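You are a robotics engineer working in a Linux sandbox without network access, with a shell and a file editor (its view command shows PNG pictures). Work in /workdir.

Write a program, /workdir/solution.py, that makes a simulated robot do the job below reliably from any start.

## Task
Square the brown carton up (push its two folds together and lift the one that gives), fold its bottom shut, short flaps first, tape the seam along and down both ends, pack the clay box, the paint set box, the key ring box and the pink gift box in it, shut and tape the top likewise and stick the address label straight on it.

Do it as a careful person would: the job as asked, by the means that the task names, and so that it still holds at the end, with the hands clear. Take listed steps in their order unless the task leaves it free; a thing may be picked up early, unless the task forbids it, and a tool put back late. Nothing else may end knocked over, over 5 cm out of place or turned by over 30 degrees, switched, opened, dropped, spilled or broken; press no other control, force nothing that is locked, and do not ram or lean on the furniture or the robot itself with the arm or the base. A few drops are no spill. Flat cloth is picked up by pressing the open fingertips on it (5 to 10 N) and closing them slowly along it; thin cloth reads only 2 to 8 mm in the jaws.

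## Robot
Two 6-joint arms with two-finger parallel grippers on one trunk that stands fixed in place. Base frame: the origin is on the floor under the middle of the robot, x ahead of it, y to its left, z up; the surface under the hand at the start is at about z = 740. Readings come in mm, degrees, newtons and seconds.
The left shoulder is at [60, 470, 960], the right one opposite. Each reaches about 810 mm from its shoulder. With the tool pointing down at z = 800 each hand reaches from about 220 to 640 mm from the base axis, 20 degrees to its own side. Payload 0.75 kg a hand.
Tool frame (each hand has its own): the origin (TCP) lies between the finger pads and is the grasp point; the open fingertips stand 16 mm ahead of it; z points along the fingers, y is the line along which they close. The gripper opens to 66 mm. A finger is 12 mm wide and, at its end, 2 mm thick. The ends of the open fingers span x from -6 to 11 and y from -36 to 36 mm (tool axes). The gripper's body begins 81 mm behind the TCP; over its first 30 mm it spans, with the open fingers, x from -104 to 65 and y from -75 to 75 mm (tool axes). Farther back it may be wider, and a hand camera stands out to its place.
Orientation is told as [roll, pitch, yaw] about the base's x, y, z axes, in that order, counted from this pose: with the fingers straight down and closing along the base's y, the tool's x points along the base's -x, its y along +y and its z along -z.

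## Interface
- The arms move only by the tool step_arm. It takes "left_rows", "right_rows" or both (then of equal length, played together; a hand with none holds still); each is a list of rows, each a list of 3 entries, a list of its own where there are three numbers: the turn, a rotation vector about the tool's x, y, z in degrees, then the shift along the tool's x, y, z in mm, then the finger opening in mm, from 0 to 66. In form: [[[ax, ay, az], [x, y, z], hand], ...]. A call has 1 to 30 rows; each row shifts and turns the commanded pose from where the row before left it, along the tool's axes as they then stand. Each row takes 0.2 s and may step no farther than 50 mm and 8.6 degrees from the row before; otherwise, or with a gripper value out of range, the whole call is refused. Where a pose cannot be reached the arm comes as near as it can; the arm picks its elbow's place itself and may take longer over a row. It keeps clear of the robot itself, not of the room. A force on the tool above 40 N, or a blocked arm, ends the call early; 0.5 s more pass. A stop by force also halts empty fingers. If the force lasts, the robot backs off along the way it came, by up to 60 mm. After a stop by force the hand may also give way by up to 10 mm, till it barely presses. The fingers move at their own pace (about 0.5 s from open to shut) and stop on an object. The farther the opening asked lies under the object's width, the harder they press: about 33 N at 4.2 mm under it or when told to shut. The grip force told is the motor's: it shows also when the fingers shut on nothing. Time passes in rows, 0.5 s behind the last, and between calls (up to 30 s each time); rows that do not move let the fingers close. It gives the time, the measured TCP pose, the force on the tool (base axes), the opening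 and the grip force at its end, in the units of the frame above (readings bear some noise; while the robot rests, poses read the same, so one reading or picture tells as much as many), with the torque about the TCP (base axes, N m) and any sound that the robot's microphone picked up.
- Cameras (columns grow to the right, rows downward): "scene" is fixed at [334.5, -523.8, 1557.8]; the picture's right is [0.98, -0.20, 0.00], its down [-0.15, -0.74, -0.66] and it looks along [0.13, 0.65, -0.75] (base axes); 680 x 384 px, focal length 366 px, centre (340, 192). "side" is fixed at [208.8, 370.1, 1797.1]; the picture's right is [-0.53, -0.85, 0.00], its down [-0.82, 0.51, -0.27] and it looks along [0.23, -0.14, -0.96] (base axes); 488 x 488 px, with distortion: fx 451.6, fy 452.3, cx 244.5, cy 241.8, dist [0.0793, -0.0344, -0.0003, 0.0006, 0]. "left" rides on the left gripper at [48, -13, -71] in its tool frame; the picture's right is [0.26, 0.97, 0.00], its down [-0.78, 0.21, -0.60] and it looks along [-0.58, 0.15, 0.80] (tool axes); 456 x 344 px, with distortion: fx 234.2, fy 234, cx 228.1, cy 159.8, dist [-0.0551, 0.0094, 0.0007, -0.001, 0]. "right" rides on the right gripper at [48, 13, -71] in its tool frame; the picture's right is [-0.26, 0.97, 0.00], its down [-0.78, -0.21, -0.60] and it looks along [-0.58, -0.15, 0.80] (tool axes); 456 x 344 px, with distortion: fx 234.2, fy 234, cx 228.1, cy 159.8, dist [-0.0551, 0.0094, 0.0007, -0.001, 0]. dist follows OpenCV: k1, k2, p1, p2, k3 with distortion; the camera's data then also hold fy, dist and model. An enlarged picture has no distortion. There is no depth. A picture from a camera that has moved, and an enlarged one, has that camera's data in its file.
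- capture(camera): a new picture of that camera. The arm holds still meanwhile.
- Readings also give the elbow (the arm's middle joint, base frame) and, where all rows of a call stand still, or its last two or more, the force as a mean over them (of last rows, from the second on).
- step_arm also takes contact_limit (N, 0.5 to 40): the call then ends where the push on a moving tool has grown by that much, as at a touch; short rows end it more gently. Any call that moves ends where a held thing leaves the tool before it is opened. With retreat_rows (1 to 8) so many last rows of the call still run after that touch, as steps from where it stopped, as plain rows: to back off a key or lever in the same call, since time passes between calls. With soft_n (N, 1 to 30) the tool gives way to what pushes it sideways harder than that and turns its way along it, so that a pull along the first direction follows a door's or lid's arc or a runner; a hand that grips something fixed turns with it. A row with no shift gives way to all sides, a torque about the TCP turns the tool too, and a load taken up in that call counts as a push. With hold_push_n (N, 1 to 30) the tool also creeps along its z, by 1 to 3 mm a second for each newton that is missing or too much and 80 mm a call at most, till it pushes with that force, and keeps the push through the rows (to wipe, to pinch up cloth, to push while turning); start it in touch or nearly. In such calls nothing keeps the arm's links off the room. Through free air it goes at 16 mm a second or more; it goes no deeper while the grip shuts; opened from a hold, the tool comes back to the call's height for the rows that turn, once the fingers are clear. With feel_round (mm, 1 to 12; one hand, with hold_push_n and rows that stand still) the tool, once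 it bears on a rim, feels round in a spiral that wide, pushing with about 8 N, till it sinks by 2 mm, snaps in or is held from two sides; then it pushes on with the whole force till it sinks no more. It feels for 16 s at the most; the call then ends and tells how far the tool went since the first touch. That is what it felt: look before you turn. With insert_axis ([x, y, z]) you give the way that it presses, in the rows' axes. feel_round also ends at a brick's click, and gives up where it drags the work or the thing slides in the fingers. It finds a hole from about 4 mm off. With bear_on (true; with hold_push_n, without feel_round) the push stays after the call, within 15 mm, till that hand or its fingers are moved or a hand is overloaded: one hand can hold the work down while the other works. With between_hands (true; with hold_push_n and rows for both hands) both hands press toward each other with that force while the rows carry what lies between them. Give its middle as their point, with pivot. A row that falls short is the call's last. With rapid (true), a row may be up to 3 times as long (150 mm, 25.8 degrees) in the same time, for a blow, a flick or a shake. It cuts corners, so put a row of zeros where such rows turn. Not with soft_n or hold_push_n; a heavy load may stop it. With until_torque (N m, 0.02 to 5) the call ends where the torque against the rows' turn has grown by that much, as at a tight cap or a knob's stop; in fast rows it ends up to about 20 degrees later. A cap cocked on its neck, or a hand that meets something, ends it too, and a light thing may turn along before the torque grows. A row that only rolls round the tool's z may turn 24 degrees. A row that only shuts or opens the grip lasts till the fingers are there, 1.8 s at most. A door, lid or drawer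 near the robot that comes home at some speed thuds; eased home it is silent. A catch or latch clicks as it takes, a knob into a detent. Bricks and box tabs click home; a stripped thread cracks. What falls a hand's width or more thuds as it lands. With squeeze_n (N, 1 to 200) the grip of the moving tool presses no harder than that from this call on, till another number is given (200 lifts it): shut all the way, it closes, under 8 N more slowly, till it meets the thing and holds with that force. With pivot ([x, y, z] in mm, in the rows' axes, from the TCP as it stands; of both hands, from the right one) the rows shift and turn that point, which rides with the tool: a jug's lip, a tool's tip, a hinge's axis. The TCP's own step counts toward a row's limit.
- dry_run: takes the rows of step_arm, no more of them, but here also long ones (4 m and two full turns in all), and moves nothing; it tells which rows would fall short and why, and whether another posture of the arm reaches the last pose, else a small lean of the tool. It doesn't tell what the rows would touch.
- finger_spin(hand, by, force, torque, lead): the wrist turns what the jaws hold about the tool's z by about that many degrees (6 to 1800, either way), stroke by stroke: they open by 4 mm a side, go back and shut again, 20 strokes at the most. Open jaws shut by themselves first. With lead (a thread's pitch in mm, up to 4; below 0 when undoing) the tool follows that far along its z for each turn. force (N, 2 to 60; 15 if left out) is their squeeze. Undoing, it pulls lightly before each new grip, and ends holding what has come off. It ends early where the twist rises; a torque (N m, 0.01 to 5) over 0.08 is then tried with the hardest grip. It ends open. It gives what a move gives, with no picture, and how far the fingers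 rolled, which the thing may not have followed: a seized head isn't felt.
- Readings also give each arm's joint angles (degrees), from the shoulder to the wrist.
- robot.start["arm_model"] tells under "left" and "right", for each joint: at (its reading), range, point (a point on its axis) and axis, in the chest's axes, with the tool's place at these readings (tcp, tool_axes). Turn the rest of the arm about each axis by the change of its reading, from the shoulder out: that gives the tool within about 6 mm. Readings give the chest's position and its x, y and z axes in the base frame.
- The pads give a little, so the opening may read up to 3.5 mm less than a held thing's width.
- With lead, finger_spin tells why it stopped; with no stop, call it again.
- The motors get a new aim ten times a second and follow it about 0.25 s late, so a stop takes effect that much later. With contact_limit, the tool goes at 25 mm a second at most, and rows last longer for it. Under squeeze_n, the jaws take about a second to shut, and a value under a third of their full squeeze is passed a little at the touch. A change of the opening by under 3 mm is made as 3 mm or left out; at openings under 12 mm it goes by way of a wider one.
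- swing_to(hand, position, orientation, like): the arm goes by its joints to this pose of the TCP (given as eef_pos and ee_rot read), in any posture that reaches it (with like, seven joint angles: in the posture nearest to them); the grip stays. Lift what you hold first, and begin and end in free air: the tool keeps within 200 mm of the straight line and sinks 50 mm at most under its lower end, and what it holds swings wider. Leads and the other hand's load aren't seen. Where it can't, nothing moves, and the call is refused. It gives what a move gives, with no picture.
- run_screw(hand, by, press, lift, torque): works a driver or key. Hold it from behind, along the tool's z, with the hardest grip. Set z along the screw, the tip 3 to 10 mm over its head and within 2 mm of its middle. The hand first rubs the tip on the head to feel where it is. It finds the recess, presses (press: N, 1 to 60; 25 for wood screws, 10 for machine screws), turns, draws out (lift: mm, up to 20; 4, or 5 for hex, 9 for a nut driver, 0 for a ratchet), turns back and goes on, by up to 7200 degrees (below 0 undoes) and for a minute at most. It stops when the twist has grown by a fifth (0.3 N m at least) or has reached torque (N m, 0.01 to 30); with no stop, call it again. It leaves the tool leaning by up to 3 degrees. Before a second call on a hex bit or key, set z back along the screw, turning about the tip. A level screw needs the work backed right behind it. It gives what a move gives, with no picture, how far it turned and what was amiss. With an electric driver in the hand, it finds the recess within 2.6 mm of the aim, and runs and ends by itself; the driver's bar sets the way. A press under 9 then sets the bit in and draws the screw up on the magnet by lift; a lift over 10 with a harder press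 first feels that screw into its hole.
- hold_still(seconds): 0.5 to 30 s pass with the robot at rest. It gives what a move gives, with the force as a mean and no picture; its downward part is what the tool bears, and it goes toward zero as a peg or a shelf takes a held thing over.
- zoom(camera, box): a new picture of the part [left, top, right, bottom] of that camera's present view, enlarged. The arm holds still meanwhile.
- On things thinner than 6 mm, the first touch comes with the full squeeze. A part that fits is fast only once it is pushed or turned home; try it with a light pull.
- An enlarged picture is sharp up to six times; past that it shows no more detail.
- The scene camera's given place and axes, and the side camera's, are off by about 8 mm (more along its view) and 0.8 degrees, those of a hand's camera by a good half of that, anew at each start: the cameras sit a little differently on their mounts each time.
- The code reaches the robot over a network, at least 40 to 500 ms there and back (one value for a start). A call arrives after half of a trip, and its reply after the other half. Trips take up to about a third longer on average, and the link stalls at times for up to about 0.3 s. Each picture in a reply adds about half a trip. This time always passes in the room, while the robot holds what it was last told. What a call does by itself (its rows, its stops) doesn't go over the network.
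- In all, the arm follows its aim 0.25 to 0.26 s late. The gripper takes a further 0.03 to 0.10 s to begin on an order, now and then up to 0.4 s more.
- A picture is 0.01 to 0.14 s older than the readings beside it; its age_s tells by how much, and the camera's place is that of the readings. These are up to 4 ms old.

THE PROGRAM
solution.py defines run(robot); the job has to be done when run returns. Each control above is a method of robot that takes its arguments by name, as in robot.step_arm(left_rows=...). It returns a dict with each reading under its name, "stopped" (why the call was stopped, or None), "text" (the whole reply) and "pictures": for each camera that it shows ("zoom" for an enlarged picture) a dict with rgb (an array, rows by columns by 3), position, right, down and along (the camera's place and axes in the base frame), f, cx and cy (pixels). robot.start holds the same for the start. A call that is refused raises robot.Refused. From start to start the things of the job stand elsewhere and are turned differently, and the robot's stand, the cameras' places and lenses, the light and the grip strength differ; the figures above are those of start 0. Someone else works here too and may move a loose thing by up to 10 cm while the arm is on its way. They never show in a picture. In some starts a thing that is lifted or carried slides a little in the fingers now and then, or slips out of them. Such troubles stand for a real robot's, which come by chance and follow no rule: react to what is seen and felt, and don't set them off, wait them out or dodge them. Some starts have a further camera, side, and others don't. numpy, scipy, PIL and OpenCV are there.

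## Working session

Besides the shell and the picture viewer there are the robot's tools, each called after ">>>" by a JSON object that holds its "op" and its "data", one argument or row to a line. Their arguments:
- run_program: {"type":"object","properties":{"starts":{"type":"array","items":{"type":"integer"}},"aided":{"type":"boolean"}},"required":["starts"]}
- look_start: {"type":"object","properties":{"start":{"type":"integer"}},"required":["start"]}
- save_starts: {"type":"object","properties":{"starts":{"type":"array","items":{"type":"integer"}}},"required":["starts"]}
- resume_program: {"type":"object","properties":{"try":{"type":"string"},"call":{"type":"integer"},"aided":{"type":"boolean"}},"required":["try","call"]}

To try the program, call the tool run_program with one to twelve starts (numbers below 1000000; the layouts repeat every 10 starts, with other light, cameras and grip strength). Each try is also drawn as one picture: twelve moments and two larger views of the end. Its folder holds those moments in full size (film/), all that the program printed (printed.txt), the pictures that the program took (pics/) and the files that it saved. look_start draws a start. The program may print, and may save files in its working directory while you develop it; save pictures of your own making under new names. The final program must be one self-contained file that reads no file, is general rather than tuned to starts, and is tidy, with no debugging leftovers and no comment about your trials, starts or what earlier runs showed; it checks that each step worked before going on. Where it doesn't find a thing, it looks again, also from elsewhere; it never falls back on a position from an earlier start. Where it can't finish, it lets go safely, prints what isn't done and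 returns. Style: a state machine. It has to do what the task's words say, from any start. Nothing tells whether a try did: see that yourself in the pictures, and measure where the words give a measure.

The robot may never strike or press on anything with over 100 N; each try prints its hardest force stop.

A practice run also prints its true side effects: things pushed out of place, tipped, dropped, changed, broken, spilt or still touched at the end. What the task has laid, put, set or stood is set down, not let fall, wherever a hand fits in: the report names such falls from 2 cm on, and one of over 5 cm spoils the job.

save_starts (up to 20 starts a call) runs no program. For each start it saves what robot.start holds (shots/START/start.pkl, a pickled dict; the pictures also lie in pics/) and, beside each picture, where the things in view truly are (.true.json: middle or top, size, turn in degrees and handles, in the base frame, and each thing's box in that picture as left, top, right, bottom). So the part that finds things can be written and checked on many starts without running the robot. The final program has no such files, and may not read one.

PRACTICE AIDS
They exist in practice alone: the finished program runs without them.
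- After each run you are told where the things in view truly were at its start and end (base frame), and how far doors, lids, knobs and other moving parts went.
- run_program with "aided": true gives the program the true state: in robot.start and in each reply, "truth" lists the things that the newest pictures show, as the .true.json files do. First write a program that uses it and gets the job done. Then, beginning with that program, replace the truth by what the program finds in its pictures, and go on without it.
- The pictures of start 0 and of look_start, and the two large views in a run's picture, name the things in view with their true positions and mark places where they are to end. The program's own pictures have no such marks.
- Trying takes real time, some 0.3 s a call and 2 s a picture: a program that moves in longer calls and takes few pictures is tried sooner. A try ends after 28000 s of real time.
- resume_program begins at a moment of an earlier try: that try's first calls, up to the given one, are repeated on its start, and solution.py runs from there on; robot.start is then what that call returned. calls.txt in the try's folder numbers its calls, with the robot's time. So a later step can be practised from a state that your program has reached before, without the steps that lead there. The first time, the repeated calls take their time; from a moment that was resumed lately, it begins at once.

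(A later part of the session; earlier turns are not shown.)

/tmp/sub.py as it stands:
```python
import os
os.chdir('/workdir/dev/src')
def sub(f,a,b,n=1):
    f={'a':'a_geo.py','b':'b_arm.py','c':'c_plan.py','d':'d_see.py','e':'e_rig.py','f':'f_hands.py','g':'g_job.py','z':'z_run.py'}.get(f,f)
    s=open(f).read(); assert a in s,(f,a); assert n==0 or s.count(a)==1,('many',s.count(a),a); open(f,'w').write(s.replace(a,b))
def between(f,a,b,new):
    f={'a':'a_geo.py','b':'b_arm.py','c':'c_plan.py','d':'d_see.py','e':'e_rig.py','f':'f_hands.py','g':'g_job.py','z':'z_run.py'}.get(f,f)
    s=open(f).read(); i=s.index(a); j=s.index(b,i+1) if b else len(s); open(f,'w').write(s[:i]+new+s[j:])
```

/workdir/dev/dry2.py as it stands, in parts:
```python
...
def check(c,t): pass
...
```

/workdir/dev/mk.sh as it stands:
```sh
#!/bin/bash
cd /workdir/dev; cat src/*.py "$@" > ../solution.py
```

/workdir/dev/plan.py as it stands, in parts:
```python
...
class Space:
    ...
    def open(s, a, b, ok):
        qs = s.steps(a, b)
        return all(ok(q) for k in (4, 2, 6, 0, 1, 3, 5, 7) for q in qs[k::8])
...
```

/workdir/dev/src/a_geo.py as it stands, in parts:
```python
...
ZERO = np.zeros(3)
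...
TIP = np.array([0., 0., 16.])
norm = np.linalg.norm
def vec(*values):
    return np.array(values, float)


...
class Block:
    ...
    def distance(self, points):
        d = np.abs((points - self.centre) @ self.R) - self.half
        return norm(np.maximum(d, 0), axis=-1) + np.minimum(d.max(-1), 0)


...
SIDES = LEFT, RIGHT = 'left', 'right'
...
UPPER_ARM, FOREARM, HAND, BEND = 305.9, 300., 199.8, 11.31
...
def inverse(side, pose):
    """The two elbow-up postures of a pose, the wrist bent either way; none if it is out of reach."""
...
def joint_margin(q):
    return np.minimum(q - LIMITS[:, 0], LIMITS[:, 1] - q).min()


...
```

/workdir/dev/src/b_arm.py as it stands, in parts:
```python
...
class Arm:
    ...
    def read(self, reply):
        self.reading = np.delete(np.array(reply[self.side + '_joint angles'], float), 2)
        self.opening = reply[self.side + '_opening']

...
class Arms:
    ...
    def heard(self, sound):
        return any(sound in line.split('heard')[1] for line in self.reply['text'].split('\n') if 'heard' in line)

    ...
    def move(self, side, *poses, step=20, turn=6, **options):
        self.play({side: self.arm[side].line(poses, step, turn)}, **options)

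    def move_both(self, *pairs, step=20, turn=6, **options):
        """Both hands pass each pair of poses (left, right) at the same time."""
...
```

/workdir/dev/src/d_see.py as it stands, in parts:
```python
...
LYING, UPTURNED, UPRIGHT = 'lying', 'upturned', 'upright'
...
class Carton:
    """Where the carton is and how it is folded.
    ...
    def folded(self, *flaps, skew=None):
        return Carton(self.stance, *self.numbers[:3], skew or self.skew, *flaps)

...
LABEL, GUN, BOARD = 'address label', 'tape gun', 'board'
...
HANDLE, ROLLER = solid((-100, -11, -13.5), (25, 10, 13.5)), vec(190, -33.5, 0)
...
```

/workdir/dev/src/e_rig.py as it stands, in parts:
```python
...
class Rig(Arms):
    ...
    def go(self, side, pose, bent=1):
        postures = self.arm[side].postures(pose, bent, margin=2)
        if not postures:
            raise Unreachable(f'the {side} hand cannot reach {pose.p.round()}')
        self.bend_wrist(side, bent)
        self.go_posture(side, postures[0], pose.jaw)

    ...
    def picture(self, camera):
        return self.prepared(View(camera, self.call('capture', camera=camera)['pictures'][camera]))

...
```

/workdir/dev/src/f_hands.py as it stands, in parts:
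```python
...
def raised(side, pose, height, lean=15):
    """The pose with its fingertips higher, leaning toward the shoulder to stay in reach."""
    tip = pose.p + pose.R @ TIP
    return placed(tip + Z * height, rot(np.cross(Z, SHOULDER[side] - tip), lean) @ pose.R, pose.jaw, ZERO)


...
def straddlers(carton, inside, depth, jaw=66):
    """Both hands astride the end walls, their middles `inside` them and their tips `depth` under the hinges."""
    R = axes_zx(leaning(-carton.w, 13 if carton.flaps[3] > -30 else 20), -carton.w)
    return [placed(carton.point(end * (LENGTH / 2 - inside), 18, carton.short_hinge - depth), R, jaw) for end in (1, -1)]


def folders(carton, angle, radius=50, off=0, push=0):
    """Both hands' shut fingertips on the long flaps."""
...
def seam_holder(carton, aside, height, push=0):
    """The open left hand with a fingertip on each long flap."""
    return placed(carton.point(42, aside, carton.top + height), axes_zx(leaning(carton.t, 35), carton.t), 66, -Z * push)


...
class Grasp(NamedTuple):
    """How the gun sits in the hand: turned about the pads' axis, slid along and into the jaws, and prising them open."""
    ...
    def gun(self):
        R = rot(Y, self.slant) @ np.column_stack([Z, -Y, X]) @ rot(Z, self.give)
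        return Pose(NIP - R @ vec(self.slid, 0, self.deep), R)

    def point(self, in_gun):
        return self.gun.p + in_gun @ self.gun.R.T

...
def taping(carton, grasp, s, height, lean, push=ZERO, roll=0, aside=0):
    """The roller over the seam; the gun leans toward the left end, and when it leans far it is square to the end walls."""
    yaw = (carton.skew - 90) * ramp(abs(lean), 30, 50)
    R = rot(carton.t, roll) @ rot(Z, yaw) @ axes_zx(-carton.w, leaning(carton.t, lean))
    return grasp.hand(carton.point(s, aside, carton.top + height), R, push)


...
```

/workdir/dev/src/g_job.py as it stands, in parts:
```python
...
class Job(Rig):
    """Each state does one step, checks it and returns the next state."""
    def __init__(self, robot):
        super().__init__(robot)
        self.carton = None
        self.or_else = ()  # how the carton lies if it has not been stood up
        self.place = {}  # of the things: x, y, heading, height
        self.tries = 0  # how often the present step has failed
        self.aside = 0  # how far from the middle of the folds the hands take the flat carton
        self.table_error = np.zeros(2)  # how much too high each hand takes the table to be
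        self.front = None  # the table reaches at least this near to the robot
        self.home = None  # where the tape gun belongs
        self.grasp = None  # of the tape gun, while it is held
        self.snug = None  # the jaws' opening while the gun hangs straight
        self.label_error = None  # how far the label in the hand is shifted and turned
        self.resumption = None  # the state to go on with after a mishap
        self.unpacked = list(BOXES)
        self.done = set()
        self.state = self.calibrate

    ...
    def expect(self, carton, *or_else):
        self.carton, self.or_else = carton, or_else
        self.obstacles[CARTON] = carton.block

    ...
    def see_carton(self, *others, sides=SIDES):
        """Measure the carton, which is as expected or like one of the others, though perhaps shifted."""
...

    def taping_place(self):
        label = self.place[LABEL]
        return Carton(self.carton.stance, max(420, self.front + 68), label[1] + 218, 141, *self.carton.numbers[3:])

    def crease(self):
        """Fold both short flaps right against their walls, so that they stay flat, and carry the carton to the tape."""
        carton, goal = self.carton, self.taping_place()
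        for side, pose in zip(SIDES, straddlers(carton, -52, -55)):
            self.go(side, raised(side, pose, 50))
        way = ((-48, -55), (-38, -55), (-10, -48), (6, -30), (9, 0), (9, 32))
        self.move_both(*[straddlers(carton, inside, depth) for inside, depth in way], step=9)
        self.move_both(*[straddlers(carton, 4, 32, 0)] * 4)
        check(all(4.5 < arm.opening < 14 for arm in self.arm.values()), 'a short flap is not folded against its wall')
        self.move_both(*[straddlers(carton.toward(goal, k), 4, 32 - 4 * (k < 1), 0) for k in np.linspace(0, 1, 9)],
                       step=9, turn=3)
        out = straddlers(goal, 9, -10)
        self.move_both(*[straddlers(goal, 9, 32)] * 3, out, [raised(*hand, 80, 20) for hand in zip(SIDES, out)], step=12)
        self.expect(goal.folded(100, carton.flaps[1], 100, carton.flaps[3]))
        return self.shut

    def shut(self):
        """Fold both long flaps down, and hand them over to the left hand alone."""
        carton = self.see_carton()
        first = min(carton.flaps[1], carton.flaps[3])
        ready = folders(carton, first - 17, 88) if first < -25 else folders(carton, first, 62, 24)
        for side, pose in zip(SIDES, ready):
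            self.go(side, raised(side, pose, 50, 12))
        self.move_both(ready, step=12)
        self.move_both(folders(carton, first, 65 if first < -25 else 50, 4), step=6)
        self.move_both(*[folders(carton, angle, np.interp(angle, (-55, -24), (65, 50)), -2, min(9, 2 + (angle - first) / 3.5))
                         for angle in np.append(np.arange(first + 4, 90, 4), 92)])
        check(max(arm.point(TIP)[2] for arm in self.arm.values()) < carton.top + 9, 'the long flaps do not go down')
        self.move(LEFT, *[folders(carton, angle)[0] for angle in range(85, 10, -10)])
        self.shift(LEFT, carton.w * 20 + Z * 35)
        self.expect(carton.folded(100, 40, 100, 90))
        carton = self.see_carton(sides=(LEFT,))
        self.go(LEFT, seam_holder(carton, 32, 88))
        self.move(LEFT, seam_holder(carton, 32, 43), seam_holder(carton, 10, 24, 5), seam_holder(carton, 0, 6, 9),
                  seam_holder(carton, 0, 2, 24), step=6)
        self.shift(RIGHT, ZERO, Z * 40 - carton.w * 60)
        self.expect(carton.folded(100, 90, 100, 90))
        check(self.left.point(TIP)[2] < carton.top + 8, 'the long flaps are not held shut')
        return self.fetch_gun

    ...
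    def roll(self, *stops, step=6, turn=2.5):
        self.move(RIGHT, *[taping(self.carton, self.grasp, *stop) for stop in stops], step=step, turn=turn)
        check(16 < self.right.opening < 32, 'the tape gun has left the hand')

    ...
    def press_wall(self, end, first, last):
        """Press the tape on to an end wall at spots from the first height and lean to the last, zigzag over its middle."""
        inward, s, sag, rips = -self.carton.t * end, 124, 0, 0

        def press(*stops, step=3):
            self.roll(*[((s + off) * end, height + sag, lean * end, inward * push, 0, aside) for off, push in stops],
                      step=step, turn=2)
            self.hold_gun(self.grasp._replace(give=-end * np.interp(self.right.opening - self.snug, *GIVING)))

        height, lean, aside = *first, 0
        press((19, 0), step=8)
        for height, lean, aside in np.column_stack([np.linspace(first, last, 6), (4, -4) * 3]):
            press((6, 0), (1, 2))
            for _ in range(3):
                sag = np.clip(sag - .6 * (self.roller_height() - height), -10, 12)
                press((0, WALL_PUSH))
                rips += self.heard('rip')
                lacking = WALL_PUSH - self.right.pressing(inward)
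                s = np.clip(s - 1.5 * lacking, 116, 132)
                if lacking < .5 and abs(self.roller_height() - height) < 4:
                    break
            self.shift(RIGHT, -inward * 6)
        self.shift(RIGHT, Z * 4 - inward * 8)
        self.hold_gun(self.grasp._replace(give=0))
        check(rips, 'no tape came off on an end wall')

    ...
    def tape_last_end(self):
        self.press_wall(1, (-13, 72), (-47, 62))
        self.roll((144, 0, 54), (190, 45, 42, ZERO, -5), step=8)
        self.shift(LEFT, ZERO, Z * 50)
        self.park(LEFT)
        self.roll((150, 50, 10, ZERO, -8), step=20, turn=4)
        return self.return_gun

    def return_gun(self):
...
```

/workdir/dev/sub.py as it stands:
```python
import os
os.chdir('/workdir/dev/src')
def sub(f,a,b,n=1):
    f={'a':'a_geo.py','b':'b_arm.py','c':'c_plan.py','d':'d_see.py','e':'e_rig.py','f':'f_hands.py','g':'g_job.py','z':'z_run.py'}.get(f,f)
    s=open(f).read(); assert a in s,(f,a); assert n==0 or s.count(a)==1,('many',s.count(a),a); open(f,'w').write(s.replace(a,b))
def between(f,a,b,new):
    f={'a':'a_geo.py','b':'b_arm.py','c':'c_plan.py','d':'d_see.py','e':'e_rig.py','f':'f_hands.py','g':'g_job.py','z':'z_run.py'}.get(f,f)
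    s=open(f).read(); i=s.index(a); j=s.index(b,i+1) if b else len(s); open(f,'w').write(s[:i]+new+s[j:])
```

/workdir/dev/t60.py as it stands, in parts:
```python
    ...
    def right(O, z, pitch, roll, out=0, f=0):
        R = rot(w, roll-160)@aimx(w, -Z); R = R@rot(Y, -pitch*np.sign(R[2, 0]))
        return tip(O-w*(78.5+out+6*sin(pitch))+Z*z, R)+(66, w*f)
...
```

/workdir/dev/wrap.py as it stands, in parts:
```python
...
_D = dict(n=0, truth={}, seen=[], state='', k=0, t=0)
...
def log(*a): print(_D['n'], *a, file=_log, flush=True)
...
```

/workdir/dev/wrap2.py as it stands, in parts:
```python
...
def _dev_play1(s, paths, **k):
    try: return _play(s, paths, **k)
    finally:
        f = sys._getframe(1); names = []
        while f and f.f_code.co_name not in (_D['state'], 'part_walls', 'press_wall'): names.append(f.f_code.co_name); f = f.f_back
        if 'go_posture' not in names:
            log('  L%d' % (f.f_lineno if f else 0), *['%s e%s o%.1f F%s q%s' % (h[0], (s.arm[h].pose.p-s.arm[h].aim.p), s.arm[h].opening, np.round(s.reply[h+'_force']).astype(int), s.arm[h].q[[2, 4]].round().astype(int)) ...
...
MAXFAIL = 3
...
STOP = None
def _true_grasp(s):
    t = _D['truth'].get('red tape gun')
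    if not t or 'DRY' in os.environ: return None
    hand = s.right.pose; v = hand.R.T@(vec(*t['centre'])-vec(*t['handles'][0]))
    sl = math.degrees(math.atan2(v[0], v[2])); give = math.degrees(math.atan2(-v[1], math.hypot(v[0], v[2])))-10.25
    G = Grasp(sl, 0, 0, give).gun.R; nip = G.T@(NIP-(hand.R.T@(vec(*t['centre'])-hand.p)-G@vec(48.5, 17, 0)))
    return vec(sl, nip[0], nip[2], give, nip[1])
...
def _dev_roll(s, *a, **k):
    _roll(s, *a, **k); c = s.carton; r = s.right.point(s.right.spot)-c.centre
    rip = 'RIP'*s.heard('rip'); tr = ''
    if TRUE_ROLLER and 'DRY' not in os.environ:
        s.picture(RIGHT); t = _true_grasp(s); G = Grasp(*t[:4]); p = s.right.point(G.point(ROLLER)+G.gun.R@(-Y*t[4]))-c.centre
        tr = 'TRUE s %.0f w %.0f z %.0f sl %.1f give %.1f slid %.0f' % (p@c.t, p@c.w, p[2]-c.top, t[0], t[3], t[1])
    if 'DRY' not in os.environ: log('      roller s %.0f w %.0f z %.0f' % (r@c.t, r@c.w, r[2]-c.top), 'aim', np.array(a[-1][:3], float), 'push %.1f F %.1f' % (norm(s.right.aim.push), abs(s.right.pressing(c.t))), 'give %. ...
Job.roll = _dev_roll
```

```bash
cd /workdir/dev; cat > /tmp/reach.py <<'E'
import glob,pickle
exec(''.join(open(f).read() for f in sorted(glob.glob('/workdir/dev/src/*.py'))))
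def low(side,poses,bent):
    out=[999,999,999]
    for p in poses:
        qs=[q for q in inverse(side,p) if q[4]*bent>0]
        if not qs: return 'UNREACH'
        q=qs[0]; out=np.minimum(out,[q[2],abs(q[4]),joint_margin(q)])
    return '%3d/%2d/%2d'%tuple(out)
def test(x,y,h):
    for stance in (UPTURNED,UPRIGHT):
        c=Carton(stance,x,y,h,90,0,0 if stance==UPTURNED else -55,0,0 if stance==UPTURNED else -55); g=Grasp()
        first=c.flaps[1]
        ready=folders(c,first-17,88) if first<-25 else folders(c,first,62,24)
        F=[[raised(s,p,50,12) for s,p in zip(SIDES,ready)],ready]+[folders(c,a,59) for a in range(int(first),91,10)]
        S=[straddlers(c,4,32,0),straddlers(c,9,-10),[raised(s,p,80,20) for s,p in zip(SIDES,straddlers(c,9,-10))]]
        T1=[taping(c,g,-160,40,-20),taping(c,g,-143,-47,-54),taping(c,g,-124,-13,-62),taping(c,g,-140,14,-50)]
        T2=[taping(c,g,110,9,27),taping(c,g,105,9,40),taping(c,g,140,30,60),taping(c,g,143,-13,72),taping(c,g,124,-47,62),taping(c,g,144,0,54),taping(c,g,190,45,42)]
        wr=min((p.p-p.R[:,2]*HAND)[0] for p in T2)
        print((x,y,h),stance[:4],'foldL',low(LEFT,[f[0] for f in F],1),'foldR',low(RIGHT,[f[1] for f in F],1),'strL',low(LEFT,[f[0] for f in S],1),'strR',low(RIGHT,[f[1] for f in S],1),'T1',low(RIGHT,T1,-1),'T2',low(RIGHT,T2,-1),'wx %d'%wr,'feed w %.0f'%((vec(605,-191,0)-c.centre)@c.w))
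for p in [(420,-32,141),(426,-32,141),(426,3,141),(418,8,141),(426,-32,148),(426,-15,145),(440,-20,143),(445,-32,144)]: test(*p)
E
python /tmp/reach.py
```

```text
(420, -32, 141) uptu foldL  53/59/26 foldR  97/31/50 strL  56/72/31 strR  49/52/26 T1  78/38/25 T2  74/30/29 wx 33 feed w -7
(420, -32, 141) upri foldL  62/51/21 foldR 102/27/42 strL  61/65/23 strR  69/28/26 T1  76/40/16 T2  79/37/21 wx 33 feed w -7
(426, -32, 141) uptu foldL  50/60/25 foldR  95/32/49 strL  55/72/30 strR  46/53/24 T1  76/38/24 T2  74/29/30 wx 39 feed w -11
(426, -32, 141) upri foldL  60/51/20 foldR 101/28/42 strL  60/65/22 strR  67/29/25 T1  74/40/15 T2  79/36/21 wx 39 feed w -11
(426, 3, 141) uptu foldL  59/60/30 foldR  89/30/45 strL  67/69/37 strR  27/56/16 T1  73/34/23 T2  61/29/23 wx 39 feed w -38
(426, 3, 141) upri foldL  66/52/24 foldR  95/26/38 strL  72/62/29 strR  57/31/20 T1  72/36/14 T2  66/35/15 wx 39 feed w -38
(418, 8, 141) uptu foldL  63/59/32 foldR  90/29/46 strL  71/68/38 strR  30/56/17 T1  76/33/24 T2  58/30/22 wx 31 feed w -37
(418, 8, 141) upri foldL  70/51/26 foldR  96/25/39 strL  75/61/30 strR  58/31/21 T1  75/36/15 T2  64/35/14 wx 31 feed w -37
(426, -32, 148) uptu foldL  62/52/29 foldR  91/39/47 strL  50/75/28 strR  37/55/20 T1  57/45/15 T2  87/23/37 wx 34 feed w -40
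(426, -32, 148) upri foldL  69/43/24 foldR  97/35/39 strL  54/69/20 strR  61/32/22 T1  55/45/ 7 T2  94/33/28 wx 34 feed w -40
(426, -15, 145) uptu foldL  61/56/30 foldR  90/35/46 strL  59/72/32 strR  32/56/18 T1  64/40/19 T2  77/26/31 wx 36 feed w -42
(426, -15, 145) upri foldL  70/47/25 foldR  96/31/39 strL  63/65/24 strR  59/31/21 T1  63/41/10 T2  83/33/23 wx 36 feed w -42
(440, -20, 143) uptu foldL  51/60/25 foldR  89/35/45 strL  55/72/30 strR  28/56/16 T1  65/39/19 T2  74/26/30 wx 51 feed w -37
(440, -20, 143) upri foldL  61/51/20 foldR  95/31/38 strL  60/65/23 strR  57/32/20 T1  63/40/10 T2  80/33/22 wx 51 feed w -37
(445, -32, 144) uptu foldL  48/59/23 foldR  89/37/46 strL  48/74/27 strR  30/56/17 T1  60/41/17 T2  80/24/33 wx 55 feed w -35
(445, -32, 144) upri foldL  58/50/18 foldR  95/33/38 strL  53/67/19 strR  58/32/20 T1  59/42/ 8 T2  86/32/24 wx 55 feed w -35
```

```bash
cd /workdir/dev; cat > /tmp/e.py <<'E'
exec(open('/workdir/dev/sub.py').read())
between('g','    def taping_place(self):','    def crease(self):','''    def taping_place(self):
        """Within reach of both arms, and so far from the label feeder that the gun's roll passes it."""
        for shift in range(0, 40, 3):
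            place = Carton(self.carton.stance, max(420, self.front + 68), self.place[LABEL][1] + 218 + shift,
                           141 + shift / 16, *self.carton.numbers[3:])
            if self.obstacles[LABEL].distance(place.point(np.arange(-260, -110, 5)[:, None], 0, place.top - 60)).min() > 36:
                break
        return place

''')
between('g','    def shut(self):','        self.go(LEFT, seam_holder(carton, 32, 88))','''    def fold_long_flaps(self):
        """Both flaps go down at once, so that the pushes cancel; if one is ahead, it goes first and is leant on."""
        carton = self.carton
        back, front = carton.flaps[1], carton.flaps[3]
        first = min(back, front)
        spread = first < -25

        def hands(angle, off, push=0):
            return folders(carton, angle, np.interp(angle, (-55, -24, 55, 90), (65, 59, 59, 50)), off, push)

        ready = folders(carton, first - 17, 88) if spread else folders(carton, first, 66, 24)
        for side, pose in zip(SIDES, ready):
            self.go(side, raised(side, pose, 50, 12))
        self.move_both(ready, step=12)
        self.move_both(hands(first, 4), step=6)
        path = [hands(angle, -2, min(9.5, 2 + (angle - first) * (.3 if spread else .6)))
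                for angle in np.append(np.arange(first + 4, 90, 4), 92)]
        if abs(back - front) < 25:
            self.move_both(*path)
        else:
            ahead = int(front > back)
            self.move(SIDES[ahead], *[pair[ahead] for pair in path + [hands(92, -2, 24)]])
            self.move(SIDES[1 - ahead], *[pair[1 - ahead] for pair in path])
            self.move_both(path[-1])
        check(max(arm.point(TIP)[2] for arm in self.arm.values()) < carton.top + 9, 'the long flaps do not go down')

    def shut(self):
        """Fold both long flaps down, and hand them over to the left hand alone."""
        carton = self.see_carton()
        self.fold_long_flaps()
        self.move(LEFT, *[folders(carton, angle)[0] for angle in range(85, 10, -10)])
        self.shift(LEFT, carton.w * 20 + Z * 35)
        self.expect(carton.folded(100, 40, 100, 90), carton.folded(100, 5, 100, 90))
        carton = self.see_carton(sides=(LEFT,))
        self.expect(carton, carton.folded(100, carton.flaps[1], 100, 45), carton.folded(100, carton.flaps[1], 100, 5))
        check(carton.flaps[1] > 24 and carton.flaps[3] > 70, 'a long flap has not folded')
''')
sub('g','''        inward, s, sag, rips = -self.carton.t * end, 124, 0, 0
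''','''        inward, s, sag, rips = -self.carton.t * end, 124, 0, []
''')
sub('g','''                      step=step, turn=2)
''','''                      step=step, turn=2)
            rips.append(self.heard('rip'))
''')
sub('g','''                rips += self.heard('rip')
''','')
sub('g',"check(rips, 'no tape came off on an end wall')","check(any(rips) or self.carton.stance in self.taped, 'no tape came off on an end wall')")
sub('g','''        self.roll((150, 50, 10, ZERO, -8), step=20, turn=4)
''','''        self.roll((150, 50, 10, ZERO, -8), step=20, turn=4)
        self.taped.add(self.carton.stance)
''')
sub('g','''        self.label_error = None ''','''        self.taped = set()  # the carton's stances in which the gun has been over it
        self.label_error = None ''')
sub('../wrap2.py','''        s.picture(RIGHT); t = _true_grasp(s); G = Grasp(*t[:4]); p = s.right.point(G.point(ROLLER)+G.gun.R@(-Y*t[4]))-c.centre
        tr = 'TRUE s %.0f w %.0f z %.0f sl %.1f give %.1f slid %.0f' % (p@c.t, p@c.w, p[2]-c.top, t[0], t[3], t[1])
''','''        s.picture('scene'); t = _true_grasp(s); G = Grasp(*t[:4]); p = s.right.point(G.point(ROLLER)+G.gun.R@(-Y*t[4]))-c.centre
        T = _D['truth']; a_, b_ = (vec(*T['brown carton %s wall' % k]['centre'])-c.centre for k in ('left', 'right'))
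        seam = np.interp(p@c.t, (b_@c.t, a_@c.t), (b_@c.w, a_@c.w)); seen = {t['name'] for t in _D['seen']}
        tr = 'TRUE s %.0f w %.0f z %.0f sl %.1f give %.1f slid %.0f' % (p@c.t-(a_+b_)@c.t/2, p@c.w-seam, p[2]-c.top, t[0], t[3], t[1])
        tr += ' seam %.0f,%.0f ds %.0f' % (b_@c.w, a_@c.w, (a_+b_)@c.t/2)+''.join(' !'+k[-9:-5] for k in ('red tape gun', 'brown carton left wall', 'brown carton right wall') if k not in seen)
''')
sub('../wrap2.py',"    if TRUE_ROLLER and 'DRY' not in os.environ:","    if TRUE_ROLLER and 'DRY' not in os.environ and (norm(s.right.aim.push) > 3 or len(a) > 2):")
sub('../wrap2.py',"    rip = 'RIP'*s.heard('rip'); tr = ''","    rip = 'RIP'*s.heard('rip'); tr = ''; reply = s.reply")
sub('../wrap2.py',"    if 'DRY' not in os.environ: log('      roller s","    s.reply = reply\n    if 'DRY' not in os.environ: log('      roller s")
sub('../wrap2.py',"'part_walls', 'press_wall')","'part_walls', 'press_wall', 'fold_long_flaps')")
E
python /tmp/e.py; cat > /tmp/x.py <<'E'
TRUE_ROLLER=True; STOP='flip'; MAXFAIL=1
_shut=Job.shut
def shut(s):
    if s.taped: raise _Halt
    return _shut(s)
Job.shut=shut
E
./mk.sh wrap.py wrap2.py; for s in 0 5; do python dry2.py $s; done; grep "expect upright" /tmp/dry/log.txt | tail -3; ./mk.sh wrap.py wrap2.py /tmp/x.py
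```

```text
All done.
ended in press_label
  stand_up left room 5 room0@1440 [290  49 894];
  fetch_gun right q5 15 @1607 [ 538 -187 1267]; joint 4 @1598 [ 406 -422  762];
  tape_first_end right q5 18 @1642 [ 550 -194 1192];
  tape_seam right q5 14 @1656 [ 414  -23 1119]; other -4 @1661 [ 267  103 1101];
  tape_seam left other -11 @1659 [436 -13 938];
  return_gun right q5 15 @1677 [ 537 -196 1188]; joint 5 @1687 [ 404 -422  786];
  flip right joint 10 @1728 [333 -41 938]; wrist 909 @1734 [334 -44 824];
  spread right q5 16 @1749 [309 -70 837];
  fetch_label right room 0 tape gun@1822 [ 405 -266  822]; wrist 907 @1822 [ 410 -266  820];
0 calls 343 cpu 6
All done.
ended in press_label
  slide right joint 11 @1372 [480 -80 765];
  square left room 3 pink gift box@1420 [389 217 757];
  stand_up left q3 38 @1452 [470 102 968]; room 9 room0@1440 [288  49 894];
  crease right q3 43 @1492 [541 -58 910];
  fetch_gun right q5 15 @1607 [ 538 -187 1267]; joint 5 @1598 [ 456 -422  762];
  tape_first_end right q5 18 @1642 [ 550 -194 1192];
  tape_seam right q5 14 @1656 [ 413  -20 1119]; other -4 @1661 [ 271  103 1101];
  tape_seam left other -11 @1659 [440 -13 938];
  return_gun right q5 15 @1677 [ 537 -196 1188]; joint 4 @1687 [ 454 -422  846];
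  flip right joint 11 @1728 [351 -41 938]; wrist 909 @1734 [352 -44 824];
  spread left q3 43 @1751 [480 118 962];
  spread right q5 17 @1749 [327 -71 841];
  take_box left room 0 room2@1777 [461 574 816];
  fetch_label right room 0 tape gun@1822 [ 455 -266  822];
5 calls 343 cpu 7
247    expect upright [423.5  -5.  142.7  90.  100.   40.  100.   90. ]
250    expect upright [423.5  -5.  142.7  90.  100.   90.  100.   90. ]
327    expect upright [423.5  -5.  142.7  90.  100.   90.  100.   90. ]
```

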